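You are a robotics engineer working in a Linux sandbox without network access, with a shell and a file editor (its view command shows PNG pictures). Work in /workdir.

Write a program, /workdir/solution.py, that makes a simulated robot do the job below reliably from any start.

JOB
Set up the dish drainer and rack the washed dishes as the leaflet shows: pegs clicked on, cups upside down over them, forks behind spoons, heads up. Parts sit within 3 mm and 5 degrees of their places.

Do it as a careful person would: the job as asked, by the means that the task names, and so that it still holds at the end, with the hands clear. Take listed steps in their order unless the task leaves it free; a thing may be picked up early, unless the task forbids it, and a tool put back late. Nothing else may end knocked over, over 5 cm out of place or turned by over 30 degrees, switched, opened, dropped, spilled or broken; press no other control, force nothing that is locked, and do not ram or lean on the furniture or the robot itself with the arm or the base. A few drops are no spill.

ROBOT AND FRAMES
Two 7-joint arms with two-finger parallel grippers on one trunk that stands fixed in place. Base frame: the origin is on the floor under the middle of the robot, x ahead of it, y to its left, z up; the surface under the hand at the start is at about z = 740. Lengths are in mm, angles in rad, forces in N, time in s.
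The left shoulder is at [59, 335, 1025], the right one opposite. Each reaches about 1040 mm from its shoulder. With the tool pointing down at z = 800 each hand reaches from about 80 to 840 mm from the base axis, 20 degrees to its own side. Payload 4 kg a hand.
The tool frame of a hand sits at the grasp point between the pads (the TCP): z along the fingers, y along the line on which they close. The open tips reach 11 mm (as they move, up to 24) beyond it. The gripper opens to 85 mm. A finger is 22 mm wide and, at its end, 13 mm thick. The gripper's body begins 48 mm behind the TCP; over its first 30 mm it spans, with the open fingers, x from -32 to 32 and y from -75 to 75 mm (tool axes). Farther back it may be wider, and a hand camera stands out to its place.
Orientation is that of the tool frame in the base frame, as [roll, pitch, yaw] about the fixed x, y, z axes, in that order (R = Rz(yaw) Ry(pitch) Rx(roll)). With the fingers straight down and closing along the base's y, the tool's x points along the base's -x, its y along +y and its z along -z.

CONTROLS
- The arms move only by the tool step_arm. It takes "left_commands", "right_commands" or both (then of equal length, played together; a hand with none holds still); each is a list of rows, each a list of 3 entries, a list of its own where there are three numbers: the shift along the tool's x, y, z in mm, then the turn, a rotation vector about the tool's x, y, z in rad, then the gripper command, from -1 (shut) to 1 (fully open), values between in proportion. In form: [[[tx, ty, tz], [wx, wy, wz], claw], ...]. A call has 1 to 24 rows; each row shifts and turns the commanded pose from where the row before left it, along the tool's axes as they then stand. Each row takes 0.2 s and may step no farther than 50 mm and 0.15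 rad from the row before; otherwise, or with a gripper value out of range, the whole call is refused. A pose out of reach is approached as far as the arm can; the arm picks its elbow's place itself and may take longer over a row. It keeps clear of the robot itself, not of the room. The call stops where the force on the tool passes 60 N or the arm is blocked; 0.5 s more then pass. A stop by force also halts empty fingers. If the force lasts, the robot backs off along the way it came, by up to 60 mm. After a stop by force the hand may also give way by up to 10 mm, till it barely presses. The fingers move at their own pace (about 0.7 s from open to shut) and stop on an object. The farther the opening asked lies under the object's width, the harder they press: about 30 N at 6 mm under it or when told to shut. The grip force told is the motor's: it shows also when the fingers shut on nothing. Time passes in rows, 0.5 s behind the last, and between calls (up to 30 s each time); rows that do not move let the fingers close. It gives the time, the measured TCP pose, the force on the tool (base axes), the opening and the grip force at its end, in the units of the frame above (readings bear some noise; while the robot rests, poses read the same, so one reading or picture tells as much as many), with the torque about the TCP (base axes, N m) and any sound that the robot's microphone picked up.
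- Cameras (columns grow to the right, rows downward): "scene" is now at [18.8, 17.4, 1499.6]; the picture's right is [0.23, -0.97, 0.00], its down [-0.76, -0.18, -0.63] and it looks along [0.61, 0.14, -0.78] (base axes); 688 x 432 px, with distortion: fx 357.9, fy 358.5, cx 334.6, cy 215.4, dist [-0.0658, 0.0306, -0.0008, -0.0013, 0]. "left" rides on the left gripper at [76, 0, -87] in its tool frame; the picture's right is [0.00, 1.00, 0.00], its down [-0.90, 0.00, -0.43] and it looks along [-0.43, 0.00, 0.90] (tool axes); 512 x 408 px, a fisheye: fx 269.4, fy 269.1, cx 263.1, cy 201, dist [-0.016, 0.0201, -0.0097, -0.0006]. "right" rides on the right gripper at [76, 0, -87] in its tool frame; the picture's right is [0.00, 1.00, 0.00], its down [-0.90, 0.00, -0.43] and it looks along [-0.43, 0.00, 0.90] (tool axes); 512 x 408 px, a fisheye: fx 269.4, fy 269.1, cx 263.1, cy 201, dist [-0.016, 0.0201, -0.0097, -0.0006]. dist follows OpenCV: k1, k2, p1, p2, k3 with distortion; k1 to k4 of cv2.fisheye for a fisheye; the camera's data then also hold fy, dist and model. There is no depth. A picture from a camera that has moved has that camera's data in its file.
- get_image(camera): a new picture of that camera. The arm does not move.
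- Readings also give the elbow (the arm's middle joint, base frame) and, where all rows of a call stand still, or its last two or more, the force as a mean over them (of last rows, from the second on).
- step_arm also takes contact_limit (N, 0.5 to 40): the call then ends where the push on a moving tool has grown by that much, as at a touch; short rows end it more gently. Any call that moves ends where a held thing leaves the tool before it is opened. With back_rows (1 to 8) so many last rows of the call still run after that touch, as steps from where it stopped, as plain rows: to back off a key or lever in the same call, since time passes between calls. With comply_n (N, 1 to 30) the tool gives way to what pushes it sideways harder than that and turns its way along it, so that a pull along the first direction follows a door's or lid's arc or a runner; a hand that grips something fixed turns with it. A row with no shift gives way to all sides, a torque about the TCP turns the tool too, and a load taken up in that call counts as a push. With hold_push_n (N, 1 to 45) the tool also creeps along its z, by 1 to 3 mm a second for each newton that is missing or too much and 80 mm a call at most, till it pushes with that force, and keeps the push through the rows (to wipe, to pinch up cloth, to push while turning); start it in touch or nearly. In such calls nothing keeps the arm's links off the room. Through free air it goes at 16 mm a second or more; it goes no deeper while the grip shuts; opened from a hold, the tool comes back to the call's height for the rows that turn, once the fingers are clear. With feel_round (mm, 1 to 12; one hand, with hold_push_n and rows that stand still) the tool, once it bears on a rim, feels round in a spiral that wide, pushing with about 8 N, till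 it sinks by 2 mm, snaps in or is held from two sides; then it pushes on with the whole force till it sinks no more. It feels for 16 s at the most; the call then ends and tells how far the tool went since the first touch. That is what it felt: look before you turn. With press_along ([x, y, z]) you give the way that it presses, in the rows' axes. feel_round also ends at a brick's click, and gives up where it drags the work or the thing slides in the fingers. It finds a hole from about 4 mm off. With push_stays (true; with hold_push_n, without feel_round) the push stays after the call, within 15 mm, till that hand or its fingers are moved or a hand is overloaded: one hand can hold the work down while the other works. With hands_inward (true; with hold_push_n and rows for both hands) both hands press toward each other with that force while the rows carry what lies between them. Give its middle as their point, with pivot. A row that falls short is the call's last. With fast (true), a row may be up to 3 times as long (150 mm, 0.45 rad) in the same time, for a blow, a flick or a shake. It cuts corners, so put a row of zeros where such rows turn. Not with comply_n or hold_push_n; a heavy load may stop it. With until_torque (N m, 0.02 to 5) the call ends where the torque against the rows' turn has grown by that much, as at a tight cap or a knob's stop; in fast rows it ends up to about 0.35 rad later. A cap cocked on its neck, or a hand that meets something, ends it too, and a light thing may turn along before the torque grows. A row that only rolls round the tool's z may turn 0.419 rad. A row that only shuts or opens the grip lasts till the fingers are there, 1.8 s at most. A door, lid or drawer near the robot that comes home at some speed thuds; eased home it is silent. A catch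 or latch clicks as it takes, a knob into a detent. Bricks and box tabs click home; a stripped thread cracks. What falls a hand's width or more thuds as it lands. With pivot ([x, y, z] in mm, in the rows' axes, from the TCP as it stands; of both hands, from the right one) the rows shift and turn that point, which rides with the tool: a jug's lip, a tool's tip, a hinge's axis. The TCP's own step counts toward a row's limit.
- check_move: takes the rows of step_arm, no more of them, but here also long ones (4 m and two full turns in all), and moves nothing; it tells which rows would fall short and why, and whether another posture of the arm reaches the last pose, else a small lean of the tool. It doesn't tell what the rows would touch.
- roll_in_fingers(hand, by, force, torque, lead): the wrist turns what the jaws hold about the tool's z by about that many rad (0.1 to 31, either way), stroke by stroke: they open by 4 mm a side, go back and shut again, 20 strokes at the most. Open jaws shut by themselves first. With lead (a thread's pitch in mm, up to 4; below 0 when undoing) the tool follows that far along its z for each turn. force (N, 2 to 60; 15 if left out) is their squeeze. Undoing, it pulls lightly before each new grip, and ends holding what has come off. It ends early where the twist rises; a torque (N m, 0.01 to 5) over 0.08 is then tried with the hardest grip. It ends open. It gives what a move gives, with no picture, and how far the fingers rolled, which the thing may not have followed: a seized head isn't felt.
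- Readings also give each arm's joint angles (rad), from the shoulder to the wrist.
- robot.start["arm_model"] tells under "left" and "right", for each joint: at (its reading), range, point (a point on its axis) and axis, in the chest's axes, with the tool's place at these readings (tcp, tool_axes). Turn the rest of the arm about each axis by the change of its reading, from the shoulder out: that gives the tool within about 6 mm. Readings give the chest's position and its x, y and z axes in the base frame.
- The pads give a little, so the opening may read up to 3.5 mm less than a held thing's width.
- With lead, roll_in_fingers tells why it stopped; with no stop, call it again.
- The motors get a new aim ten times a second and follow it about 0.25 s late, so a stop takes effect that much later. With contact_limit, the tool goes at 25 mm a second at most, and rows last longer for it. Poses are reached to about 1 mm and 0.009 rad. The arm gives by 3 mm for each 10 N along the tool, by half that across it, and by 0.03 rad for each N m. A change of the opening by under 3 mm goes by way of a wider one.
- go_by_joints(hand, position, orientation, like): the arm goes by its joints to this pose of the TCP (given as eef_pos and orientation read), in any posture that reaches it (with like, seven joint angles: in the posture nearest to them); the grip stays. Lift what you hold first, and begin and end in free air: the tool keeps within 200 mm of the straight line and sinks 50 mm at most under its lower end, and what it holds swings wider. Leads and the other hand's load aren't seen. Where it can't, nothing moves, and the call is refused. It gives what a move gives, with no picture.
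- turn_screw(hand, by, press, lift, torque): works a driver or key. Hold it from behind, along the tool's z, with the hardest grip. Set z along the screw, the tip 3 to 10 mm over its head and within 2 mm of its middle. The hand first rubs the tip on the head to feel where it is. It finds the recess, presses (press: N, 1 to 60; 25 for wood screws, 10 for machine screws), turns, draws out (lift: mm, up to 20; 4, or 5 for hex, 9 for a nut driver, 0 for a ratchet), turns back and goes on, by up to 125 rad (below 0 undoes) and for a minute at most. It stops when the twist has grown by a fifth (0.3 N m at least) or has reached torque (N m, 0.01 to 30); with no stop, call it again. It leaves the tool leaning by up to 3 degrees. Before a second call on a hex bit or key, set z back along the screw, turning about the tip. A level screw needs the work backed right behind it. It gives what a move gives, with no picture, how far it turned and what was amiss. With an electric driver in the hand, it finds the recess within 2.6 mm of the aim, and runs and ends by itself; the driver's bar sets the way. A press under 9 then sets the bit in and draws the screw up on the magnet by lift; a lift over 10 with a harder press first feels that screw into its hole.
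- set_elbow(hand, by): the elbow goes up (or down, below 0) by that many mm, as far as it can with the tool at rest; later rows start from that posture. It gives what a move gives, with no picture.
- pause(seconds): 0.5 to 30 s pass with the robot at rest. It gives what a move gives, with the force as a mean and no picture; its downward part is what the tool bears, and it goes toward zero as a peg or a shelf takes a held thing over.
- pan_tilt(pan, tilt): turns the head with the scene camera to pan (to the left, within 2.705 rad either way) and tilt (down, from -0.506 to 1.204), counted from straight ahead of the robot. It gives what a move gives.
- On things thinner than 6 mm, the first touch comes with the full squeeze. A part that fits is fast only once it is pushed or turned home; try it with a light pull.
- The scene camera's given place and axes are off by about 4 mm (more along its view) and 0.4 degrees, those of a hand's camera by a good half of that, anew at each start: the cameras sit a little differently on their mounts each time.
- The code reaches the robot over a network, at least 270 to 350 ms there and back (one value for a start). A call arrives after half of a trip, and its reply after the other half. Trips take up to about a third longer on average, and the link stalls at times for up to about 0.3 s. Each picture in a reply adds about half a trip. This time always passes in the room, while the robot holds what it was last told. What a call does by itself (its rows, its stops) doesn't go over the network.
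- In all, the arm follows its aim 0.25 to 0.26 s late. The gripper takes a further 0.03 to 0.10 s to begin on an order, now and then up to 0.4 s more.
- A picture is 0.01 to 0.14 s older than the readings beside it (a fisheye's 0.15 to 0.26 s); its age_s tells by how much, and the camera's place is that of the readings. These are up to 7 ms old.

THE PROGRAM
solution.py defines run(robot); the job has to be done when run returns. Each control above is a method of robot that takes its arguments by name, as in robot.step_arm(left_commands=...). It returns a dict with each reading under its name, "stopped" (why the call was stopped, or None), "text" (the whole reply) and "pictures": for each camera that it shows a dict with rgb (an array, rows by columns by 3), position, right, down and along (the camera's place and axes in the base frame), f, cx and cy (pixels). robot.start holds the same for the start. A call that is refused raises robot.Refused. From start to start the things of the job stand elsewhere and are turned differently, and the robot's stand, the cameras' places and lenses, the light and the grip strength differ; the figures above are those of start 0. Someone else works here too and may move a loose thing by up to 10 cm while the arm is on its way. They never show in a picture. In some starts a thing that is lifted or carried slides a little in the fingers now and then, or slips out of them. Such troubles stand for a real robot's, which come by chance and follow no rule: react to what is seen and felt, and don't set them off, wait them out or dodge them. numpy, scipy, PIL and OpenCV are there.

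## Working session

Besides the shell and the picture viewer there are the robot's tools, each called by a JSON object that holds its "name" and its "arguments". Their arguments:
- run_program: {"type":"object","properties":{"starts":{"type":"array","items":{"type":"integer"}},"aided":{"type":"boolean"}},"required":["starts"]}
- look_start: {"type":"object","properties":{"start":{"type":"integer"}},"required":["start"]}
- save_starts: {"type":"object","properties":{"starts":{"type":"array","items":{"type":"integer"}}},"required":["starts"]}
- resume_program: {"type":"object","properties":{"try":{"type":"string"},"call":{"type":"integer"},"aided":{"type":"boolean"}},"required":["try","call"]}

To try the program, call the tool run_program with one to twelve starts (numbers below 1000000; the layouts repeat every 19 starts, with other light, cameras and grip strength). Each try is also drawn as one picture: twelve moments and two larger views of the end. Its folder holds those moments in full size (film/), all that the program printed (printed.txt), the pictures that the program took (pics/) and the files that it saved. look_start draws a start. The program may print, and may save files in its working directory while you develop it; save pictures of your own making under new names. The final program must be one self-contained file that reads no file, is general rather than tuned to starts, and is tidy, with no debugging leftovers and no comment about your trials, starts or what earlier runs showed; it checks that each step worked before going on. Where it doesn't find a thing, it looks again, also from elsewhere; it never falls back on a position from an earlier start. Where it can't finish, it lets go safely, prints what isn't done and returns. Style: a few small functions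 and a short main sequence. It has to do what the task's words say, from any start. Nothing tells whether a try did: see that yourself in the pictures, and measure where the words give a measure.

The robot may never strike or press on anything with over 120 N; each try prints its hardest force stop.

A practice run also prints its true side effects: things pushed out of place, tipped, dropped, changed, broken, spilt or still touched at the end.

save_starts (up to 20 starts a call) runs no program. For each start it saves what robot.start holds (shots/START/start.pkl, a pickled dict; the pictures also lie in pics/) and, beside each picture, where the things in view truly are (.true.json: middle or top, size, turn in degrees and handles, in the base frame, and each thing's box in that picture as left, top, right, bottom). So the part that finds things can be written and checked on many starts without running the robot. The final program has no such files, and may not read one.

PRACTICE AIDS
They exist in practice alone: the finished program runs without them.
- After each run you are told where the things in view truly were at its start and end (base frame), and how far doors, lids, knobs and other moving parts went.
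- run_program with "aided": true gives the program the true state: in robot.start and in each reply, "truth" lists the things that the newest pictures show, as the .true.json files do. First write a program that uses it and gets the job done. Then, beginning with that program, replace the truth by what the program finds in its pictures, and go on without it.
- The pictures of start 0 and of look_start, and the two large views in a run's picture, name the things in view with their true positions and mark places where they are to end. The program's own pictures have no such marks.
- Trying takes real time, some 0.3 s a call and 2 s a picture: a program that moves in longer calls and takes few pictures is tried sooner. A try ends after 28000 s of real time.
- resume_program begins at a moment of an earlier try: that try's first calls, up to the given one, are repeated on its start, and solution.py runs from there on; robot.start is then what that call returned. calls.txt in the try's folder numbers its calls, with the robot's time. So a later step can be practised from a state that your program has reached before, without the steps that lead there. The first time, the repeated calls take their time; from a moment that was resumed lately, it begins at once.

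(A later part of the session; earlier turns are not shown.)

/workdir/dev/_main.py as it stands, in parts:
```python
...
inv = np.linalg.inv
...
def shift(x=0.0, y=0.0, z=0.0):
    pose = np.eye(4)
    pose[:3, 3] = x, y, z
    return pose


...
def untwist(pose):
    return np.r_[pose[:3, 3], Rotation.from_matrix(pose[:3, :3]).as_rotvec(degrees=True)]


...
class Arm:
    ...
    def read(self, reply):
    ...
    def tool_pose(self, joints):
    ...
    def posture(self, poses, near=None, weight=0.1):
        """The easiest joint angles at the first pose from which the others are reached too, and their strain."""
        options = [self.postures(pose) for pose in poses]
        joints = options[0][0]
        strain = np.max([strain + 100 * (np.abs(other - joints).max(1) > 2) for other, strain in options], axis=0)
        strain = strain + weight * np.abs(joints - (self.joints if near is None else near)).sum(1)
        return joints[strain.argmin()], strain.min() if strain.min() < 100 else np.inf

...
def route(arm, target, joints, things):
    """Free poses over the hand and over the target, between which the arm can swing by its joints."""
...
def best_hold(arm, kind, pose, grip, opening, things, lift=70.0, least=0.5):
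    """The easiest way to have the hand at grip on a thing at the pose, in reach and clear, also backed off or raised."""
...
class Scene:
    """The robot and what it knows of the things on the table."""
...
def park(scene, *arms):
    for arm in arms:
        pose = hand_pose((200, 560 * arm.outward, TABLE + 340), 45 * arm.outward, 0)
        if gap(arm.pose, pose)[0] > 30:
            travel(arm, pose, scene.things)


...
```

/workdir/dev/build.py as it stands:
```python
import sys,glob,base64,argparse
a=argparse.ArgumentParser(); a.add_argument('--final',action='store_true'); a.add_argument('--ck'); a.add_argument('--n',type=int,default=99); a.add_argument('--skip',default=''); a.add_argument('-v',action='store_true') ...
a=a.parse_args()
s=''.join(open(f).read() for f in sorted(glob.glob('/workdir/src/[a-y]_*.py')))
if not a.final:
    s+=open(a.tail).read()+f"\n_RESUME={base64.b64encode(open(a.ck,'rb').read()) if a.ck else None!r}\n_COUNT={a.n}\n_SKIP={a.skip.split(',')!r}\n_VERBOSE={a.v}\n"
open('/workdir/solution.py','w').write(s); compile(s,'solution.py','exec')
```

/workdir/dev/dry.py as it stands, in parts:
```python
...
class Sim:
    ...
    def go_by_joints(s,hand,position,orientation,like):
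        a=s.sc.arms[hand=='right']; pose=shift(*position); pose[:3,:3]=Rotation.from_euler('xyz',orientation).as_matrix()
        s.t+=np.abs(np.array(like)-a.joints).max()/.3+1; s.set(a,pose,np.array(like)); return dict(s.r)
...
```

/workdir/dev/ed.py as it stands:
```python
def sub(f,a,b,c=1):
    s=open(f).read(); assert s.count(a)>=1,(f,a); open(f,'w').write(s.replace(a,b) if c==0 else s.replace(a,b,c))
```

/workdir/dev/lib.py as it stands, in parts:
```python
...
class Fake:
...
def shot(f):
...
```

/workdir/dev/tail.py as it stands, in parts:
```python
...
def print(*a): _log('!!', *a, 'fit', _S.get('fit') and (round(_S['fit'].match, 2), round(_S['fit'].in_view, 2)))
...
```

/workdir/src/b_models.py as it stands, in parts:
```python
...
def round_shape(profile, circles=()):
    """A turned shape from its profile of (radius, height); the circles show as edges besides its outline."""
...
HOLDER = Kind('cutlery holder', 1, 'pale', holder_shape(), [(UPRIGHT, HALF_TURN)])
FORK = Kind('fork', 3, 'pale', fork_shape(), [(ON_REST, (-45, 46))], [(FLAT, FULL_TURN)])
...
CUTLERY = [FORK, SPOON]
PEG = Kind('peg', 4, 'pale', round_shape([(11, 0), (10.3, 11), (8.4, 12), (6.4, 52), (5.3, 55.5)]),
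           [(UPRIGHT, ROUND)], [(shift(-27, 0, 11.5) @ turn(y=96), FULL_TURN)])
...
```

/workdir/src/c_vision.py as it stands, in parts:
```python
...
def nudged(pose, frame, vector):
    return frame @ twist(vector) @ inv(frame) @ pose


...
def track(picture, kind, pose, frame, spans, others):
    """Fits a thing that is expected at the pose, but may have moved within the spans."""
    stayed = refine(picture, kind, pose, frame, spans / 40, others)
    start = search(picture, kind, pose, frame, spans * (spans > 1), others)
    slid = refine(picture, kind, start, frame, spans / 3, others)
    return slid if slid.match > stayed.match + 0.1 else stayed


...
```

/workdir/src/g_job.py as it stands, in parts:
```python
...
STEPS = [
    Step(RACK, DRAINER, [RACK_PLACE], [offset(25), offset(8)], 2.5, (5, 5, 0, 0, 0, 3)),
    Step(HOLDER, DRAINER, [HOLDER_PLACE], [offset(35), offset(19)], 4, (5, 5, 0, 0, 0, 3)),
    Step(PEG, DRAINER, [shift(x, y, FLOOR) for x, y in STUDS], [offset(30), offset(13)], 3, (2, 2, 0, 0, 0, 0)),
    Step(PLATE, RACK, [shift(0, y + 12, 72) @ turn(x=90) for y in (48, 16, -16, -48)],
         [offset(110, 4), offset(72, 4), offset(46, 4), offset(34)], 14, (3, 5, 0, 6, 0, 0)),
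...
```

```bash
cd /workdir; cat > /tmp/e.py <<'E'
import sys; sys.path.insert(0,'dev')
from ed import sub
B='src/b_models.py'; C='src/c_vision.py'; G='src/g_job.py'
sub(B,"round_shape([(11, 0), (10.3, 11), (8.4, 12), (6.4, 52), (5.3, 55.5)])","round_shape([(11, 0), (9.7, 10.7), (8.3, 11), (6.3, 54), (3.1, 60)])")
sub(C,"    return slid if slid.match > stayed.match + 0.1 else stayed","    better = slid.match > stayed.match + 0.12 and slid.match * slid.in_view > stayed.match * stayed.in_view\n    return slid if better else stayed")
E
python /tmp/e.py; sed -n 380,386p runs/021_start0/calls.txt | cut -c1-400;  sed -n 318,324p runs/021_start5/calls.txt | cut -c1-400; cat > /tmp/v.py <<'E'
import sys; sys.path.insert(0,'dev')
from lib import *
for r,n,i in (('021_start0',382,0),('021_start5',320,5)):
    p=shot(f'runs/{r}/p0{n}.pkl'); arm=Arm(Fake(i),'right'); arm.pose=p.rec['tool']; arm.load=p.load; arm.held=p.held; arm.opening=12
    arm.joints=arm.posture([arm.pose],weight=0)[0]; T=[t for t in p.things if t is not p.load]
    host=next(t for t in T if t.kind is HOLDER); st=STEPS[4]; place=st.places[0]
    h=best_hold(arm,FORK,host.pose@place,inv(arm.held),18,T); path=[nudged(h.pose,host.pose@shift(*place[:3,3]),v) for v in st.way_in]
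    j,_=arm.posture([path[0]],h.joints,3); print(arm.joints,h.joints,j,_,path[0][:3,3]); rise,fall,fj=route(arm,path[0],j,T); print(rise[:3,3],fall[:3,3],fj,untwist(inv(rise)@fall))
E
python /tmp/v.py
```

```text
380 922.5 s step_arm
381 924.0 s step_arm
382 924.3 s get_image
383 927.5 s step_arm
384 932.4 s go_by_joints
385 934.7 s step_arm
386 936.1 s step_arm
318 814.0 s step_arm
319 815.5 s step_arm
320 815.8 s get_image
321 819.3 s step_arm
322 823.8 s go_by_joints
323 825.9 s step_arm
324 827.3 s step_arm
[ 0.22  0.97 -0.    1.1  -0.1   1.41 -0.27] [ 0.86  1.21 -0.    1.13 -1.26 -0.77  0.82] [ 0.65  0.88 -0.33  1.13 -2.02 -0.76  1.66] 8.183159301727207 [696.7  143.94 953.14]
[ 562.59 -184.81  879.22] [696.7  143.94 983.14] [ 0.65  0.85 -0.34  1.09 -2.09 -0.8   1.74] [  62.9  -338.95 -134.25    8.85   64.34   -6.61]
[ 0.41  0.74 -0.    1.61 -0.16  1.1  -0.34] [ 1.05  1.01 -0.    1.78 -1.2  -1.08  0.35] [ 0.99  0.53 -0.    1.8  -1.92 -0.64  1.1 ] 8.3762016757887 [523.01  55.57 953.3 ]
[ 420.43 -125.09  880.13] [ 523.01   55.57 1013.3 ] [ 0.99  0.44 -0.    1.72 -2.11 -0.71  1.35] [  45.33 -184.38 -157.6     6.92   64.79    1.4 ]
```

```bash
cd /workdir; cat >> /tmp/v.py <<'E'
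    if i==0:
        open('/tmp/tail.py','w').write(f'''
np.set_printoptions(suppress=True, precision=2, linewidth=200)
def run(robot):
    sc=Scene(robot); park(sc,*sc.arms); arm=sc.arms[1]
    rise,fall,j0,fj=map(np.array,{[rise.tolist(),fall.tolist(),arm.joints.tolist(),fj.tolist()]})
    def go(pose,j,tag):
        try: arm.read(robot.go_by_joints(hand='right',position=pose[:3,3].tolist(),orientation=Rotation.from_matrix(pose[:3,:3]).as_euler('xyz').tolist(),like=j.tolist())); print(tag,'ok',arm.joints,j)
        except robot.Refused as e: print(tag,'REFUSED',str(e)[:400],j)
    go(rise,j0,'rise'); go(fall,fj,'fall')
    for s in (.5,.75,1): j=j0+s*(fj-j0); go(arm.tool_pose(j),j,s)
    go(rise,j0,'rise'); j=fj*(1,1,1,1,1,-1,1)-np.pi*np.sign(fj)*(0,0,0,0,1,0,1); go(fall,j,'flipped')
''')
E
python /tmp/v.py >/dev/null; python dev/build.py --tail /tmp/tail.py
```

```text
(no output)
```

{"name": "run_program", "arguments": {"starts": [0]}}

```text
start 0: the program ran to its end; ended at 54 s after 9 calls; force stops 0; side effects: none; picture: runs/022_start0/film.png
truly, at the start (base frame, mm): dish drainer middle [737.0, 195.0, 752.0], turned -90.0 degrees; plate rack middle [544.0, 286.0, 778.0], turned -75.0 degrees; small plate middle [543.0, 449.0, 752.0], turned -88.0 degrees; small plate middle [561.0, 647.0, 752.0], turned 21.0 degrees; small plate middle [722.0, 445.0, 752.0], turned -90.0 degrees; small plate middle [850.0, 643.0, 752.0], turned 45.0 degrees; juice cup middle [714.0, -70.0, 776.0], turned -116.0 degrees; juice cup middle [684.0, -173.0, 776.0], turned -93.0 degrees; juice cup middle [672.0, -304.0, 776.0], turned -102.0 degrees; juice cup middle [772.0, -247.0, 776.0], turned -79.0 degrees; cutlery holder middle [830.0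, -114.0, 779.0], turned 60.0 degrees; fork middle [557.0, -58.0, 758.0], turned 85.0 degrees; fork middle [547.0, -183.0, 758.0], turned 85.0 degrees; fork middle [543.0, -225.0, 758.0], turned 85.0 degrees; spoon middle [554.0, -100.0, 758.0], turned 85.0 degrees; spoon middle [550.0, -141.0, 758.0], turned 85.0 degrees
truly, at the end (base frame, mm): dish drainer middle [737.0, 195.0, 752.0], turned -90.0 degrees; plate rack middle [544.0, 286.0, 778.0], turned -75.0 degrees; small plate middle [543.0, 449.0, 752.0], turned -88.0 degrees; small plate middle [561.0, 647.0, 752.0], turned 21.0 degrees; small plate middle [722.0, 445.0, 752.0], turned -90.0 degrees; small plate middle [850.0, 643.0, 752.0], turned 45.0 degrees; juice cup middle [714.0, -70.0, 776.0], turned -116.0 degrees; juice cup middle [684.0, -173.0, 776.0], turned -93.0 degrees; juice cup middle [672.0, -304.0, 776.0], turned -102.0 degrees; juice cup middle [772.0, -247.0, 776.0], turned -79.0 degrees; cutlery holder middle [830.0, -114.0, 779.0], turned 60.0 degrees; fork middle [557.0, -58.0, 758.0], turned 85.0 degrees; fork middle [547.0, -183.0, 758.0], turned 85.0 degrees; fork middle [543.0, -225.0, 758.0], turned 85.0 degrees; spoon middle [554.0, -100.0, 758.0], turned 85.0 degrees; spoon middle [550.0, -141.0, 758.0], turned 85.0 degrees
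rise ok [ 0.21  0.91 -0.02  1.03 -0.09  1.53 -0.29] [ 0.22  0.97 -0.    1.1  -0.1   1.41 -0.27]
fall ok [ 0.63  0.87 -0.39  1.08 -2.04 -0.82  1.72] [ 0.65  0.85 -0.34  1.09 -2.09 -0.8   1.74]
0.5 ok [ 0.42  0.92 -0.2   1.09 -1.07  0.29  0.73] [ 0.44  0.91 -0.17  1.09 -1.1   0.3   0.73]
0.75 ok [ 0.55  0.89 -0.24  1.09 -1.57 -0.24  1.21] [ 0.54  0.88 -0.25  1.09 -1.59 -0.25  1.24]
1 ok [ 0.64  0.87 -0.38  1.08 -2.04 -0.81  1.71] [ 0.65  0.85 -0.34  1.09 -2.09 -0.8   1.74]
rise REFUSED it found no way there; nothing moved [ 0.22  0.97 -0.    1.1  -0.1   1.41 -0.27]
flipped ok [ 0.66  0.86 -0.33  1.08  1.05  0.8  -1.4 ] [ 0.65  0.85 -0.34  1.09  1.05  0.8  -1.4 ]
```

```bash
cd /workdir; wc -l src/*.py dev/*.py; ls runs | tail -30
```

```text
019_start2: first complete job (by resumes). dev/dry.py = kinematic dry run over layouts (V=1, K=kinds); all layouts planned OK.
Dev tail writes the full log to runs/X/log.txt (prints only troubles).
   186 src/a_geometry.py
   147 src/b_models.py
   324 src/c_vision.py
   151 src/d_arm.py
   249 src/e_plan.py
   165 src/f_scene.py
   285 src/g_job.py
  1507 dev/_main.py
    48 dev/base.py
     7 dev/build.py
    33 dev/cal.py
    37 dev/cam.py
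    24 dev/col.py
    27 dev/col2.py
    84 dev/dry.py
    46 dev/e1.py
    14 dev/e2.py
     2 dev/ed.py
    28 dev/fitshape.py
    33 dev/kin.py
    36 dev/lib.py
    26 dev/m2.py
     9 dev/m3.py
    13 dev/meas.py
    19 dev/mos.py
    24 dev/mos2.py
    14 dev/show.py
    21 dev/t1.py
    20 dev/t2.py
    12 dev/t3.py
    10 dev/t4.py
     9 dev/t5.py
    29 dev/t6.py
    13 dev/t7.py
    23 dev/t8.py
    40 dev/t9.py
    95 dev/tail.py
    93 dev/tail_x.py
  3903 total
003_start7
004_start7
005_start7
006_start0
006_start10
006_start17
006_start2
006_start3
006_start8
007_start2
008_start2
009_start2
010_start2
011_start2
012_start2
013_start2
014_start2
015_start2
016_start2
017_start2
018_start2
019_start2
020_start1
020_start3
020_start8
021_start0
021_start3
021_start5
021_start7
022_start0
```

```bash
cd /workdir; cat src/a_geometry.py src/b_models.py
```

```text
"""Sets up the dish drainer and racks the dishes in the order of the leaflet.

Every thing is a small geometric model. The head camera finds the models on the table, the
hand cameras fit them exactly (on the table, in the fingers and in their places), and a planner
picks grasps that are in reach and clear of the other things. Lengths are in mm, angles in degrees
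(joints in rad), poses are 4 x 4 matrices in the base frame.
"""
import contextlib
import functools
import itertools
from dataclasses import dataclass, field, replace

import cv2
import numpy as np
from scipy.optimize import least_squares
from scipy.spatial import ConvexHull
from scipy.spatial.transform import Rotation

TABLE = 740.0
inv = np.linalg.inv
norm = np.linalg.norm


class Trouble(Exception):
    """A step did not go as planned."""


# ---------------------------------------------------------------- poses

def shift(x=0.0, y=0.0, z=0.0):
    pose = np.eye(4)
    pose[:3, 3] = x, y, z
    return pose


def twist(vector):
    """The pose of a shift (first three entries) and a rotation vector in degrees (last three)."""
    pose = shift(*vector[:3])
    pose[:3, :3] = cv2.Rodrigues(np.radians(np.array(vector[3:], float)))[0]
    return pose


def untwist(pose):
    return np.r_[pose[:3, 3], Rotation.from_matrix(pose[:3, :3]).as_rotvec(degrees=True)]


def turn(x=0.0, y=0.0, z=0.0):
    return twist([0, 0, 0, x, y, z])


def moved(pose, points):
    return np.asarray(points, float) @ pose[:3, :3].T + pose[:3, 3]


def gap(first, second):
    """Distance and angle between two poses."""
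    vector = untwist(inv(first) @ second)
    return norm(vector[:3]), norm(vector[3:])


def between(first, second, share):
    return first @ twist(share * untwist(inv(first) @ second))


def heading(pose):
    return np.degrees(np.arctan2(-pose[0, 1], pose[1, 1]))


def ramp(values, low, high):
    return np.clip((values - low) / (high - low), 0, 1)


# ---------------------------------------------------------------- shapes

def box(xs, ys, zs):
    return np.array(list(itertools.product(xs, ys, zs)), float)


def ring(radius, z, x=0.0, y=0.0, count=24):
    angles = np.linspace(0, 2 * np.pi, count, endpoint=False)
    return np.c_[x + radius * np.cos(angles), y + radius * np.sin(angles), np.full(count, z)]


def cone(r0, z0, r1, z1, x=0.0, y=0.0):
    count = 8 if max(r0, r1) < 6 else 20
    return np.r_[ring(r0, z0, x, y, count), ring(r1, z1, x, y, count)]


def loop(points):
    return list(zip(points, np.roll(points, -1, axis=0)))


def rectangle(xs, ys, z):
    return loop([(xs[0], ys[0], z), (xs[1], ys[0], z), (xs[1], ys[1], z), (xs[0], ys[1], z)])


def box_edges(xs, ys, zs):
    uprights = [((x, y, zs[0]), (x, y, zs[1])) for x in xs for y in ys]
    return rectangle(xs, ys, zs[0]) + rectangle(xs, ys, zs[1]) + uprights


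class Shape:
    """Convex solids, with what a camera sees of them: straight lines, the flanks of upright cones
    (r0, z0, r1, z1, x, y), and level rims (radius, z, normals) that show where just one normal faces the eye."""

    def __init__(self, solids, lines=(), flanks=(), rims=()):
        self.solids = [np.asarray(solid, float) for solid in solids]
        self.hulls = [ConvexHull(solid) for solid in self.solids]
        self.planes = [np.unique(hull.equations.round(5), axis=0) for hull in self.hulls]
        self.lines, self.flanks, self.rims = lines, flanks, rims
        self.corners = np.concatenate(self.solids)
        self.low, self.high = self.corners.min(0), self.corners.max(0)
        self.middle = (self.low + self.high) / 2
        self.radius = norm(self.corners - self.middle, axis=1).max()

    def skin(self):
        """Points all over the surface."""
        points = []
        for hull in self.hulls:
            spacing = np.clip(hull.area ** 0.5 / 12, 5, 18)
            for a, b, c in hull.points[hull.simplices]:
                steps = int(max(norm(b - a), norm(c - a), norm(c - b)) / spacing) + 1
                i, j = np.triu_indices(steps + 1)
                points.append(a + np.outer(i, b - a) / steps + np.outer(steps - j, c - a) / steps)
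        points = np.concatenate(points)
        return points[np.unique((points / 4).round(), axis=0, return_index=True)[1]]

    def distance(self, points, limit=60.0):
        """The least distance of the points from the solids (negative inside), at most limit."""
        points = points[((points > self.low - limit) & (points < self.high + limit)).all(1)]
        if len(points) == 0:
            return limit
        return min(limit, *((points @ p[:, :3].T + p[:, 3]).max(1).min() for p in self.planes))

    def hides(self, points, eye, margin):
        """Which of the points lie behind a solid, grown by margin, as seen from the eye."""
        hidden = np.zeros(len(points), bool)
        for planes in self.planes:
            height = points @ planes[:, :3].T + planes[:, 3] - margin
            rate = (eye - points) @ planes[:, :3].T + 1e-9
            enter = np.where(rate < 0, -height / rate, 0).max(1).clip(0)
            leave = np.where(rate > 0, -height / rate, 1).min(1).clip(None, 0.85)
            hidden |= enter < leave
        return hidden

    def edges(self, eye, spacing):
        """Points on the edges that show from the eye, and the edges' directions there."""
        lines = list(self.lines)
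        for r0, z0, r1, z1, x, y in self.flanks:
            slope = (r1 - r0) / (z1 - z0)
            cosine = (r0 + slope * (eye[2] - z0)) / max(np.hypot(eye[0] - x, eye[1] - y), 1e-6)
            for side in (-1, 1) if abs(cosine) < 1 else ():
                angle = np.arctan2(eye[1] - y, eye[0] - x) + side * np.arccos(cosine)
                out = np.array([np.cos(angle), np.sin(angle), 0])
                lines.append([(x, y, z0) + r0 * out, (x, y, z1) + r1 * out])
        for radius, z, normals in self.rims:
            circle = ring(radius, z, count=72)
            facing = np.c_[circle[:, :2] @ eye[:2] / radius - radius, eye[2] - circle[:, 2]] @ np.transpose(normals) > 0
            lines += list(itertools.compress(loop(circle), facing.sum(1) == 1))
        lines = np.array(lines, float)
        spans = lines[:, 1] - lines[:, 0]
        lengths = norm(spans, axis=1)
        marks = np.arange(spacing / 2, lengths.sum(), spacing)
        index = np.searchsorted(lengths.cumsum(), marks)
        directions = spans[index] / lengths[index, None]
        points = lines[index, 1] - directions * (lengths.cumsum()[index] - marks)[:, None]
        shown = ~self.hides(points, eye, -0.4)
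        return points[shown], directions[shown]


class Assembly(Shape):
    """Parts, each a (shape, pose), that move as one."""

    def __init__(self, parts):
        super().__init__([moved(pose, solid) for shape, pose in parts for solid in shape.solids])
        self.parts = parts

    def edges(self, eye, spacing):
        found = [(pose, *shape.edges(moved(inv(pose), eye), spacing)) for shape, pose in self.parts]
        points = np.concatenate([moved(pose, points) for pose, points, _ in found])
        directions = np.concatenate([directions @ pose[:3, :3].T for pose, _, directions in found])
        shown = ~self.hides(points, eye, -0.4)
        return points[shown], directions[shown]


# ---------------------------------------------------------------- the things
# The drainer's frame has its origin on the table under its middle, x to the back and y to the left.

FLOOR = 8.0
STUDS = [(-66.0, y) for y in (120, 40, -40, -120)]
STUD_TOP = 17.0
RACK_PLACE = shift(48, 74, FLOOR)
HOLDER_PLACE = shift(48, -86, FLOOR)
DOWELS = [(x, y) for x in (-32, 32) for y in (-64, -32, 0, 32, 64)]
CELLS = [(x, y) for x in (13.75, -13.75) for y in (34.3, 0, -34.3)]


def walls(xs, ys, top, thick=3):
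    return ([box((x - thick * (x == xs[1]), x + thick * (x == xs[0])), ys, (0, top)) for x in xs]
            + [box(xs, (y - thick * (y == ys[1]), y + thick * (y == ys[0])), (0, top)) for y in ys])


def drainer_shape():
    tall, low = ((14.6, 81.4), (-143.6, -28.4), 23), ((5.5, 90.5), (-2.5, 150.5), 12)
    solids = [box((-110, 110), (-165, 165), (0, FLOOR))] + walls((-110, 110), (-165, 165), 18)
    solids += walls(*tall) + walls(*low) + [cone(4, FLOOR, 4, STUD_TOP, x, y) for x, y in STUDS]
    rim = [((x, -153, 18), (x, 153, 18)) for x in (-110, 110)] + [((-98, y, 18), (98, y, 18)) for y in (-165, 165)]
    studs = [line for x, y in STUDS for line in loop(ring(4, STUD_TOP, x, y))]
    return Shape(solids, rim + studs + rectangle(*tall))


def leaflet_shape():
    outline = loop([(0, -210, 4), (0, 210, 4), (153, 210, 264), (153, -210, 264)])
    return Shape([np.r_[box((0, 170), (-210, 210), (0,)), box((153, 170), (-210, 210), (264,))]], outline)


def rack_shape():
    bars = [((x - 6, x + 6), (-72, 72), (0, 12)) for x in (-32, 32)]
    bars += [((-26, 26), (y - 6, y + 6), (0, 12)) for y in (-66, 66)]
    dowels = [(2.5, 12, 2.5, 76, x, y) for x, y in DOWELS]
    lines = rectangle((-38, 38), (-72, 72), 12) + rectangle((-26, 26), (-60, 60), 12)
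    return Shape([box(*bar) for bar in bars] + [cone(*dowel) for dowel in dowels], lines, dowels)


def holder_shape():
    outside = (-29, 29), (-53, 53), (0, 78)
    mouths = [line for x, y in CELLS for line in rectangle((x - 12.3, x + 12.3), (y - 15.7, y + 15.7), 78)]
    return Shape([box(*outside)], box_edges(*outside) + mouths)


def round_shape(profile, circles=()):
    """A turned shape from its profile of (radius, height); the circles show as edges besides its outline."""
    flanks = [(*low, *high, 0, 0) for low, high in zip(profile, profile[1:])]
    normals = [(0, -1)] + [(z1 - z0, r0 - r1) for r0, z0, r1, z1, _, _ in flanks] + [(0, 1)]
    rims = [(*corner, normals[i:i + 2]) for i, corner in enumerate(profile)]
    lines = [line for circle in circles for line in loop(ring(*circle, count=72))]
    return Shape([cone(*flank) for flank in flanks], lines, flanks, rims)


def cutlery_shape(head, outline):
    """The handle's end is the origin; z runs up to the head and y across the width."""
    handle = (-4, 4), (-5.7, 5.7), (0, 93)
    neck = [((0, y, 95), (0, y, 113)) for y in (-3, 3)]
    slab = np.r_[[(x, y, z) for x in (-1.5, 1.5) for _, y, z in head]]
    solids = [box(*handle), box((-1.5, 1.5), (-3, 3), (93, 114)), slab]
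    return Shape(solids, box_edges(*handle) + neck + outline)


def fork_shape():
    sides = [[(0, s * 3, 113.5), (0, s * 10.5, 120.5), (0, s * 10.5, 128), (0, s * 9.3, 155)] for s in (-1, 1)]
    outline = [line for side in sides for line in zip(side, side[1:])]
    outline += [((0, y + s * 1.4, 129), (0, y + s * 0.7, 155)) for y in (-2.9, 2.9) for s in (-1, 1)]
    return cutlery_shape(sides[0] + sides[1], outline)


def spoon_shape():
    bowl = [(0, 13 * y, 134.5 + 20.5 * z) for y, z, _ in ring(1, 0)]
    return cutlery_shape(bowl, loop(bowl))


def plate_shape():
    inner, outer = ring(49, 12.5, count=16), ring(64.5, 20.5, count=16)
    sectors = np.stack([inner, outer, np.roll(inner, 1, 0), np.roll(outer, 1, 0)], 1)
    solids = [cone(40, 0, 49, 14)] + [np.r_[sector, sector + (0, 0, 1.5)] for sector in sectors]
    return Shape(solids, rims=[(62, 20.6, [(-1, 1)]), (64.5, 23, [(1, -1)])])


@dataclass(eq=False)
class Kind:
    """A sort of thing. Stances are the ways it stands ready, mishaps the ways it may lie after a fall;
    each is a pose over the table with the range of headings to look for."""
    name: str
    count: int
    colour: str
    shape: Shape
    stances: list
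    mishaps: list = field(default_factory=list)


UPRIGHT = np.eye(4)
ROUND, HALF_TURN, FULL_TURN = (0, 1), (-90, 90), (-180, 180)
FLAT = shift(-77.5, 0, 4) @ turn(y=90)
ON_REST = shift(z=14) @ FLAT
DRAINER = Kind('drainer', 1, 'grey', drainer_shape(), [(UPRIGHT, (-48, 49))])
LEAFLET = Kind('leaflet', 1, 'pale', leaflet_shape(), [])
PLATE = Kind('plate', 4, 'white', plate_shape(), [(UPRIGHT, ROUND)])
CUP = Kind('cup', 4, 'blue', round_shape([(21.2, 0), (23.2, 2.8), (28.9, 72)], [(21.2, 0), (25.9, 72)]),
           [(UPRIGHT, ROUND), (shift(z=72) @ turn(x=180), ROUND)], [(shift(-36, 0, 22) @ turn(y=84.8), FULL_TURN)])
HOLDER = Kind('cutlery holder', 1, 'pale', holder_shape(), [(UPRIGHT, HALF_TURN)])
FORK = Kind('fork', 3, 'pale', fork_shape(), [(ON_REST, (-45, 46))], [(FLAT, FULL_TURN)])
SPOON = Kind('spoon', 3, 'pale', spoon_shape(), FORK.stances, FORK.mishaps)
CUTLERY = [FORK, SPOON]
PEG = Kind('peg', 4, 'pale', round_shape([(11, 0), (9.7, 10.7), (8.3, 11), (6.3, 54), (3.1, 60)]),
           [(UPRIGHT, ROUND)], [(shift(-27, 0, 11.5) @ turn(y=96), FULL_TURN)])
RACK = Kind('plate rack', 1, 'beech', rack_shape(), [(UPRIGHT, HALF_TURN)])


@dataclass(eq=False)
class Thing:
    kind: Kind
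    pose: np.ndarray
    placed: bool = False
    grain: float = np.inf

    @property
    def middle(self):
        return moved(self.pose, self.kind.shape.middle)


def finger_tip(opening):
    """How far the finger tips reach beyond the TCP."""
    return np.sqrt(57.15 ** 2 - (opening / 2 - 5.5) ** 2) - 33.0


@functools.lru_cache(maxsize=None)
def hand_shape(opening):
    """The gripper with its camera and wrist in the tool frame, for an opening in whole mm."""
    tip, half = finger_tip(opening), opening / 2
    knuckle = np.interp(opening, [0, 40, 85], [55, 60, 61]), np.interp(opening, [0, 40, 85], [-63, -73, -87])
    solids = [np.r_[box((-20, 20), (-13, 13), (-48,)), box((-32, 32), (-41, 41), (-78, -95))],
              cone(38, -150, 38, -95), cone(42, -310, 42, -150), box((-57, -35), (-18, 18), (-120, -81)),
              box((35, 98), (-18, 18), (-117, -89)), box((30, 83), (-48, 48), (-173, -147))]
    for side in (-1, 1):
        def plate(width, *corners):
            return [(x, side * y, z) for x in (-width, width) for y, z in corners]
        solids += [plate(11, (half, tip), (half + 9.5, tip), (half + 13, tip - 6), (half + 13, tip - 38),
                         (half, tip - 38)),
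                   plate(17, (half + 2, tip - 38), (half + 13, tip - 30), (half + 37, tip - 33),
                         (knuckle[0] + 7, knuckle[1]), (knuckle[0], knuckle[1] - 7), (8, -80))]
    return Shape(solids)
```

```bash
cd /workdir; cat src/c_vision.py
```

```text
# ---------------------------------------------------------------- seeing

PLANAR = np.array([1, 1, 0, 0, 0, 1])
WORK_AREA = np.mgrid[150:1101:20, -700:801:20, 740:741].reshape(3, -1).T.astype(float)


def sample(image, pixels):
    pixels = np.asarray(pixels, np.float32)
    return cv2.remap(image, pixels[..., 0], pixels[..., 1], cv2.INTER_LINEAR, borderMode=cv2.BORDER_REPLICATE)


class Picture:
    """A camera's picture with its pose; hand is the (shape, pose) of the gripper that blocks its view."""

    def __init__(self, data, pose=None, hand=None):
        self.data, self.hand = data, hand
        self.pose = shift(*data['position']) if pose is None else pose
        if pose is None:
            self.pose[:3, :3] = np.transpose([data['right'], data['down'], data['along']])
        self.size = np.array(data['rgb'].shape[1::-1])
        rgb = cv2.GaussianBlur(data['rgb'].astype(np.float32), (0, 0), 0.7) + 4
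        red, green, blue = rgb.transpose(2, 0, 1)
        light = rgb.mean(2)
        warm, yellow = np.log(red / blue), np.log(green / np.sqrt(red * blue))
        wood = self.wood_colour(np.dstack([warm, yellow, light]))
        self.cool, self.yellow, self.light = wood[0] - warm, yellow - wood[1], light / wood[2]
        self.level = cv2.GaussianBlur(light, (0, 0), 3) + 20
        whiteness = np.maximum(np.minimum(red, blue), 0.65 * wood[2])
        self.channels = np.dstack([light, light * self.cool, light * self.yellow.clip(-0.01), whiteness])

    def wood_colour(self, colours):
        pixels = self.project(WORK_AREA[(np.abs(WORK_AREA[:, :2] - (620, 50)) < (300, 480)).all(1)])
        seen = sample(colours, pixels[self.inside(pixels)][None])[0] if self.inside(pixels).any() else colours[0]
        wood = seen[(seen[:, 0] > 0.4) & (seen[:, 2] > 40)]
        return np.median(wood, axis=0) if len(wood) > 15 else np.array([0.58, 0.05, 110])

    @property
    def eye(self):
        return self.pose[:3, 3]

    def project(self, points, pose=None):
        x, y, z = np.moveaxis(moved(inv(self.pose if pose is None else pose), points), -1, 0)
        k = self.data['dist']
        if self.data['model'] == 'fisheye':
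            radius = np.hypot(x, y) + 1e-9
            angle = np.arctan2(radius, z)
            scale = angle * np.polyval([k[3], k[2], k[1], k[0], 1], np.minimum(angle * angle, 1.7)) / radius
            u, v = x * scale, y * scale
        else:
            x, y = x / np.maximum(z, 1), y / np.maximum(z, 1)
            square = np.minimum(x * x + y * y, 2.5)
            scale = np.polyval([k[4], k[1], k[0], 1], square)
            u = x * scale + 2 * k[2] * x * y + k[3] * (square + 2 * x * x)
            v = y * scale + 2 * k[3] * x * y + k[2] * (square + 2 * y * y)
        return np.stack([u * self.data['f'] + self.data['cx'], v * self.data['fy'] + self.data['cy']], -1)

    def point_at(self, pixel, near):
        """The point at the height of near that shows at the pixel."""
        point = np.array(near, float)
        for _ in range(3):
            at, *steps = self.project(point + [[0, 0, 0], [1, 0, 0], [0, 1, 0]])
            point[:2] += np.linalg.lstsq((steps - at).T, pixel - at, rcond=None)[0]
        return point

    def inside(self, pixels, border=4):
        within = ((pixels > border) & (pixels < self.size - 1 - border)).all(-1)
        if self.data['model'] == 'fisheye':
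            within &= norm(pixels - (self.data['cx'], self.data['cy']), axis=-1) < 0.98 * self.data['f']
        return within

    def pixel_size(self, point):
        return norm(point - self.eye) / self.data['f']

    def colour_map(self, colour):
        """How well each pixel, from 0 to 1, has the colour of a kind of thing."""
        if colour == 'beech':
            return ramp(self.yellow, 0.006, 0.022)
        foreign = ramp(self.cool, 0.12, 0.3)
        grey = ramp(self.cool, 0.6, 0.65) * ramp(-self.light, -1.6, -1.35)
        return {'foreign': foreign,
                'grey': grey * ramp(-self.cool, -0.9, -0.8) * ramp(self.light, 0.3, 0.5),
                'pale': foreign * (1 - grey) * ramp(self.light, 0.4, 0.6) * ramp(-self.cool, -0.9, -0.75),
                'white': foreign * ramp(self.light, 1.0, 1.4),
                'blue': np.maximum(ramp(self.cool, 0.75, 0.9), 0.8 * foreign * ramp(-self.light, -1.0, -0.8))
                * ramp(self.light, 0.25, 0.4)}[colour]

    @functools.lru_cache(maxsize=4)
    def contrast(self, colour):
        """The channels in which the edges of a thing of that colour stand out."""
        return self.channels * np.float32({'beech': [1, 0.7, 9, 0], 'white': [0, 0, 0, 1.3]}.get(colour, [0.7, 1, 0, 0]))

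    @functools.lru_cache(maxsize=4)
    def gradients(self, colour):
        smooth = cv2.GaussianBlur(self.contrast(colour), (0, 0), 1.2)
        dy, dx = (part / self.level[..., None] for part in np.gradient(smooth, axis=(0, 1)))
        return np.dstack([(dx * dx).sum(2), 2 * (dx * dy).sum(2), (dy * dy).sum(2)])

    def silhouette(self, shape, pose):
        mask = np.zeros(self.size[::-1], np.uint8)
        pixels = (self.project(moved(pose, shape.corners)).clip(-2000, 2000) * 16).astype(np.int32)
        for solid in np.split(pixels, np.cumsum([len(solid) for solid in shape.solids])[:-1]):
            cv2.fillConvexPoly(mask, cv2.convexHull(solid), 1, shift=4)
        return mask

    def outline(self, shape, pose, others=(), spacing=2.5):
        """The model's edge points in view, their normals in the picture, and the share that is in view."""
        size = self.pixel_size(moved(pose, shape.middle))
        points, directions = shape.edges(moved(inv(pose), self.eye), spacing * size)
        points, directions = moved(pose, points), directions @ pose[:3, :3].T
        pixels = self.project(points)
        shown = self.inside(pixels)
        for other, where in [(thing.kind.shape, thing.pose) for thing in others]:
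            towards, to_other = moved(pose, shape.middle) - self.eye, moved(where, other.middle) - self.eye
            nearest = towards * np.clip(to_other @ towards / (towards @ towards), 0, 1)
            if norm(to_other - nearest) < other.radius + shape.radius:
                shown &= ~other.hides(moved(inv(where), points), moved(inv(where), self.eye), -0.4)
        if self.hand:
            shown &= ~self.hand[0].hides(moved(inv(self.hand[1]), points), moved(inv(self.hand[1]), self.eye), 1.5)
        tangents = self.project(points + directions) - pixels
        shown &= norm(tangents, axis=1) * size > 0.2
        normals = tangents[:, ::-1] * (1, -1) / (norm(tangents, axis=1, keepdims=True) + 1e-9)
        return points[shown], normals[shown], shown.mean() if len(shown) else 0.0

    def nearest_edges(self, pixels, normals, colour, reach):
        """How far along its normal each pixel lies from an edge, and how distinct that edge is."""
        steps = np.arange(-reach - 1, reach + 1.1, 0.5)
        profile = sample(self.contrast(colour), pixels[:, None] + steps[:, None] * normals[:, None])
        slope = norm(profile[:, 2:] - profile[:, :-2], axis=2) / sample(self.level, pixels[:, None])
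        left, centre, right = slope[:, :-2], slope[:, 1:-1], slope[:, 2:]
        merit = np.sqrt(centre) * ((centre >= left) & (centre >= right)) * np.exp(-(steps[2:-2] / reach) ** 2)
        best = np.arange(len(pixels)), merit.argmax(1)
        fine = 0.25 * (left - right)[best] / np.minimum((left + right - 2 * centre)[best], -1e-6)
        return steps[2:-2][best[1]] + fine.clip(-0.5, 0.5), ramp(centre[best], 0.025, 0.07) * (merit[best] > 0)


@dataclass
class Fit:
    pose: np.ndarray
    match: float
    in_view: float


def nudged(pose, frame, vector):
    return frame @ twist(vector) @ inv(frame) @ pose


def search(picture, kind, start, frame, spans, others):
    """The pose on a grid around start (spans along and about the frame's axes) that lies best on edges."""
    points, normals, _ = picture.outline(kind.shape, start, others, 4)
    if len(points) < 8:
        return start
    keep = np.linspace(0, len(points) - 1, min(len(points), 140)).astype(int)
    local, (nx, ny) = moved(inv(frame), points[keep]), normals[keep].T
    step = 1.6 * picture.pixel_size(points.mean(0))
    steps = np.r_[[step] * 3, [np.degrees(step / norm(local, axis=1).mean())] * 3]
    axes = [np.linspace(-span, span, 2 * int(min(span / size + 0.6, 14)) + 1) if span > size / 2 else [0.0]
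            for span, size in zip(spans, steps)]
    offsets = np.array(list(itertools.product(*axes[:3])))
    best = -1, None
    for angles in itertools.product(*axes[3:]):
        pixels = picture.project(moved(frame, moved(turn(*angles), local) + offsets[:, None]))
        tensor = sample(picture.gradients(kind.colour), pixels)
        slope = np.sqrt((tensor * np.c_[nx * nx, nx * ny, ny * ny]).sum(2).clip(0))
        distance = norm(np.c_[offsets, np.tile(angles, (len(offsets), 1))] / np.maximum(spans, 1e-6), axis=1)
        scores = (slope / (slope + 0.06)).mean(1) - 0.015 * distance ** 2
        if scores.max() > best[0]:
            best = scores.max(), np.r_[offsets[scores.argmax()], angles]
    return nudged(start, frame, best[1])


def refine(picture, kind, pose, frame, slack, others):
    """Pulls the model onto the nearest edges; slack tells how freely it moves in each of the frame's axes."""
    total, match, in_view = np.zeros(6), 0.0, 0.0
    for reach in (4, 3, 2, 2, 1.5, 1.5):
        points, normals, in_view = picture.outline(kind.shape, pose, others)
        if len(points) < 8:
            return Fit(pose, 0.0, 0.0)
        pixels = picture.project(points)
        offsets, strength = picture.nearest_edges(pixels, normals, kind.colour, reach)
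        match = (strength * ramp(-np.abs(offsets), -1.5, -0.8)).mean()
        rates = np.transpose([((picture.project(moved(nudged(np.eye(4), frame, 0.1 * axis), points)) - pixels)
                               * normals).sum(1) * 10 for axis in np.eye(6)])
        step = np.zeros(6)
        for _ in range(4):
            weighted = rates.T * min(1, 20 / len(points)) * strength / (1 + ((offsets - rates @ step) / (0.3 * reach)) ** 2)
            stiffness = 1 / np.maximum(slack, 1e-4) ** 2
            step = np.linalg.solve(weighted @ rates + np.diag(stiffness), weighted @ offsets - stiffness * total)
        total += step
        pose = nudged(pose, frame, step)
    return Fit(pose, match, in_view)


def track(picture, kind, pose, frame, spans, others):
    """Fits a thing that is expected at the pose, but may have moved within the spans."""
    stayed = refine(picture, kind, pose, frame, spans / 40, others)
    start = search(picture, kind, pose, frame, spans * (spans > 1), others)
    slid = refine(picture, kind, start, frame, spans / 3, others)
    better = slid.match > stayed.match + 0.12 and slid.match * slid.in_view > stayed.match * stayed.in_view
    return slid if better else stayed


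def is_round(kind, pose):
    return kind in (PLATE, CUP, PEG) and abs(pose[2, 2]) > 0.95


def fit_standing(picture, kind, start, others, reach=12, angle=5):
    """Fits a thing that rests on a level surface."""
    frame = shift(*moved(start, kind.shape.middle))
    spans = PLANAR * np.repeat([reach, 0 if is_round(kind, start) else angle], 3)
    return refine(picture, kind, search(picture, kind, start, frame, spans, others), frame, spans, others)


def blobs(picture, kind, stances, wanted, unwanted):
    """Poses at which the kind's silhouette covers wanted pixels, with few unwanted ones round it."""
    found = []
    for (stance, headings), (x, y) in itertools.product(stances, WORK_AREA[(WORK_AREA[:, :2] % 120 < 20).all(1), :2]):
        middle = moved(stance, kind.shape.middle)
        centre = np.array([x, y, TABLE]) + middle
        half = int(min(80 / picture.pixel_size(centre), 150))
        u, v = picture.project(centre).round().astype(int)
        window = wanted[max(v - half, 0):max(v + half, 0), max(u - half, 0):max(u + half, 0)]
        if window.sum() * picture.pixel_size(centre) ** 2 < 0.3 * kind.shape.radius ** 2:
            continue
        for yaw in np.arange(*headings, np.clip(900 // kind.shape.radius, 6, 20)):
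            pose = shift(*centre) @ turn(z=yaw) @ shift(*-middle) @ stance
            scores = cover_scores(picture.silhouette(kind.shape, pose), wanted, unwanted, half)
            peaks = (scores > 0.3) & (scores == cv2.dilate(scores, np.ones((5, 5))))
            found += [(scores[row, column], pose, centre, (column - half, row - half))
                      for row, column in zip(*np.nonzero(peaks))]
    for _, pose, centre, offset in sorted(found, key=lambda item: -item[0]):
        yield shift(*(picture.point_at(picture.project(centre) + offset, centre) - centre)) @ pose


def cover_scores(mask, wanted, unwanted, half=0):
    """How well the mask covers a blob, for all shifts by up to half pixels."""
    around = cv2.dilate(mask, np.ones((7, 7), np.uint8))
    u, v, width, height = cv2.boundingRect(around)
    if mask.sum() < 12:
        return np.zeros((2 * half + 1, 2 * half + 1), np.float32)
    scores = 0
    for image, kernel, sign in ((wanted, mask, 1), (unwanted, around - mask, -1)):
        kernel = kernel[v:v + height, u:u + width].astype(np.float32)
        patch = cv2.getRectSubPix(image, (width + 2 * half, height + 2 * half), (u + (width - 1) / 2, v + (height - 1) / 2))
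        scores = scores + sign * cv2.matchTemplate(patch, kernel / max(kernel.sum(), 1), cv2.TM_CCORR)
    return scores


def overlap(first, second):
    relative = inv(first.pose) @ second.pose
    return first.kind.shape.distance(moved(relative, second.kind.shape.skin)) < -3.5


def missing(group, things):
    return sum(kind.count for kind in group) - sum(thing.kind in group for thing in things)


def find_things(picture, kinds, things, mishaps=False):
    """Adds to things those of the kinds that are missing from it and show in the picture."""
    for group in kinds:
        colour = group[0].colour
        wanted = picture.colour_map(colour)
        unwanted = picture.colour_map(colour if colour == 'beech' else 'foreign')

        def explain(thing):
            unexplained = 1 - cv2.dilate(picture.silhouette(thing.kind.shape, thing.pose), np.ones((3, 3)))
            unwanted[:] *= unexplained
            if thing.kind is not DRAINER:
                wanted[:] *= unexplained
            elif colour == 'blue':
                wanted[:] *= np.maximum(unexplained, picture.cool > 0.8)

        if not missing(group, things):
            continue
        for thing in things:
            explain(thing)
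        lead, tried = group[0], []
        for pose in blobs(picture, lead, lead.stances + lead.mishaps * mishaps, wanted, unwanted):
            if not missing(group, things) or len(tried) > 12 * len(group):
                break
            if any(gap(pose, old)[0] < 12 and gap(pose, old)[1] < 20 for old in tried):
                continue
            if cover_scores(picture.silhouette(lead.shape, pose), wanted, unwanted).item() < 0.3:
                continue
            tried.append(pose)
            fits = [(fit_standing(picture, kind, pose, things, 8, 6), kind) for kind in group]
            fit, kind = max(fits, key=lambda item: item[0].match)
            thing = Thing(kind, fit.pose)
            if fit.match > 0.5 and fit.in_view > 0.4 and not any(overlap(old, thing) for old in things):
                things.append(thing)
                explain(thing)


def find_leaflet(picture, drainer):
    """The leaflet stands behind the drainer."""
    start = shift(*drainer.pose[:3, 3]) @ shift(210, 40)
    start = search(picture, LEAFLET, start, start, PLANAR * np.repeat([95, 18], 3), [])
    return fit_standing(picture, LEAFLET, start, [], 12, 3)


def stud_spot(picture, point):
    """The middle of the bright stud top that shows near the point, or None."""
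    pixel, half = picture.project(point), int(9 / picture.pixel_size(point)) + 2
    for _ in range(2):
        if not picture.inside(pixel, half + 1):
            return None
        u, v = np.mgrid[-half:half + 1, -half:half + 1] + pixel.round().astype(int)[:, None, None]
        patch = picture.data['rgb'][v, u].mean(2)
        floor = np.median(patch)
        if patch.max() < 1.35 * floor:
            return None
        weights = ramp((patch - floor) / (patch.max() - floor), 0.5, 0.8)
        pixel = np.array([np.average(u, weights=weights), np.average(v, weights=weights)])
    return pixel if patch.min() > 0.45 * floor else None


def stud_spots(picture, drainer):
    """Pairs of a stud's top in the drainer's frame and its pixel."""
    pose = fit_standing(picture, DRAINER, drainer.pose, [], 25, 3).pose
    tops = [np.array([x, y, STUD_TOP]) for x, y in STUDS]
    spots = [(top, stud_spot(picture, moved(pose, top))) for top in tops]
    return [(top, pixel) for top, pixel in spots if pixel is not None]
```

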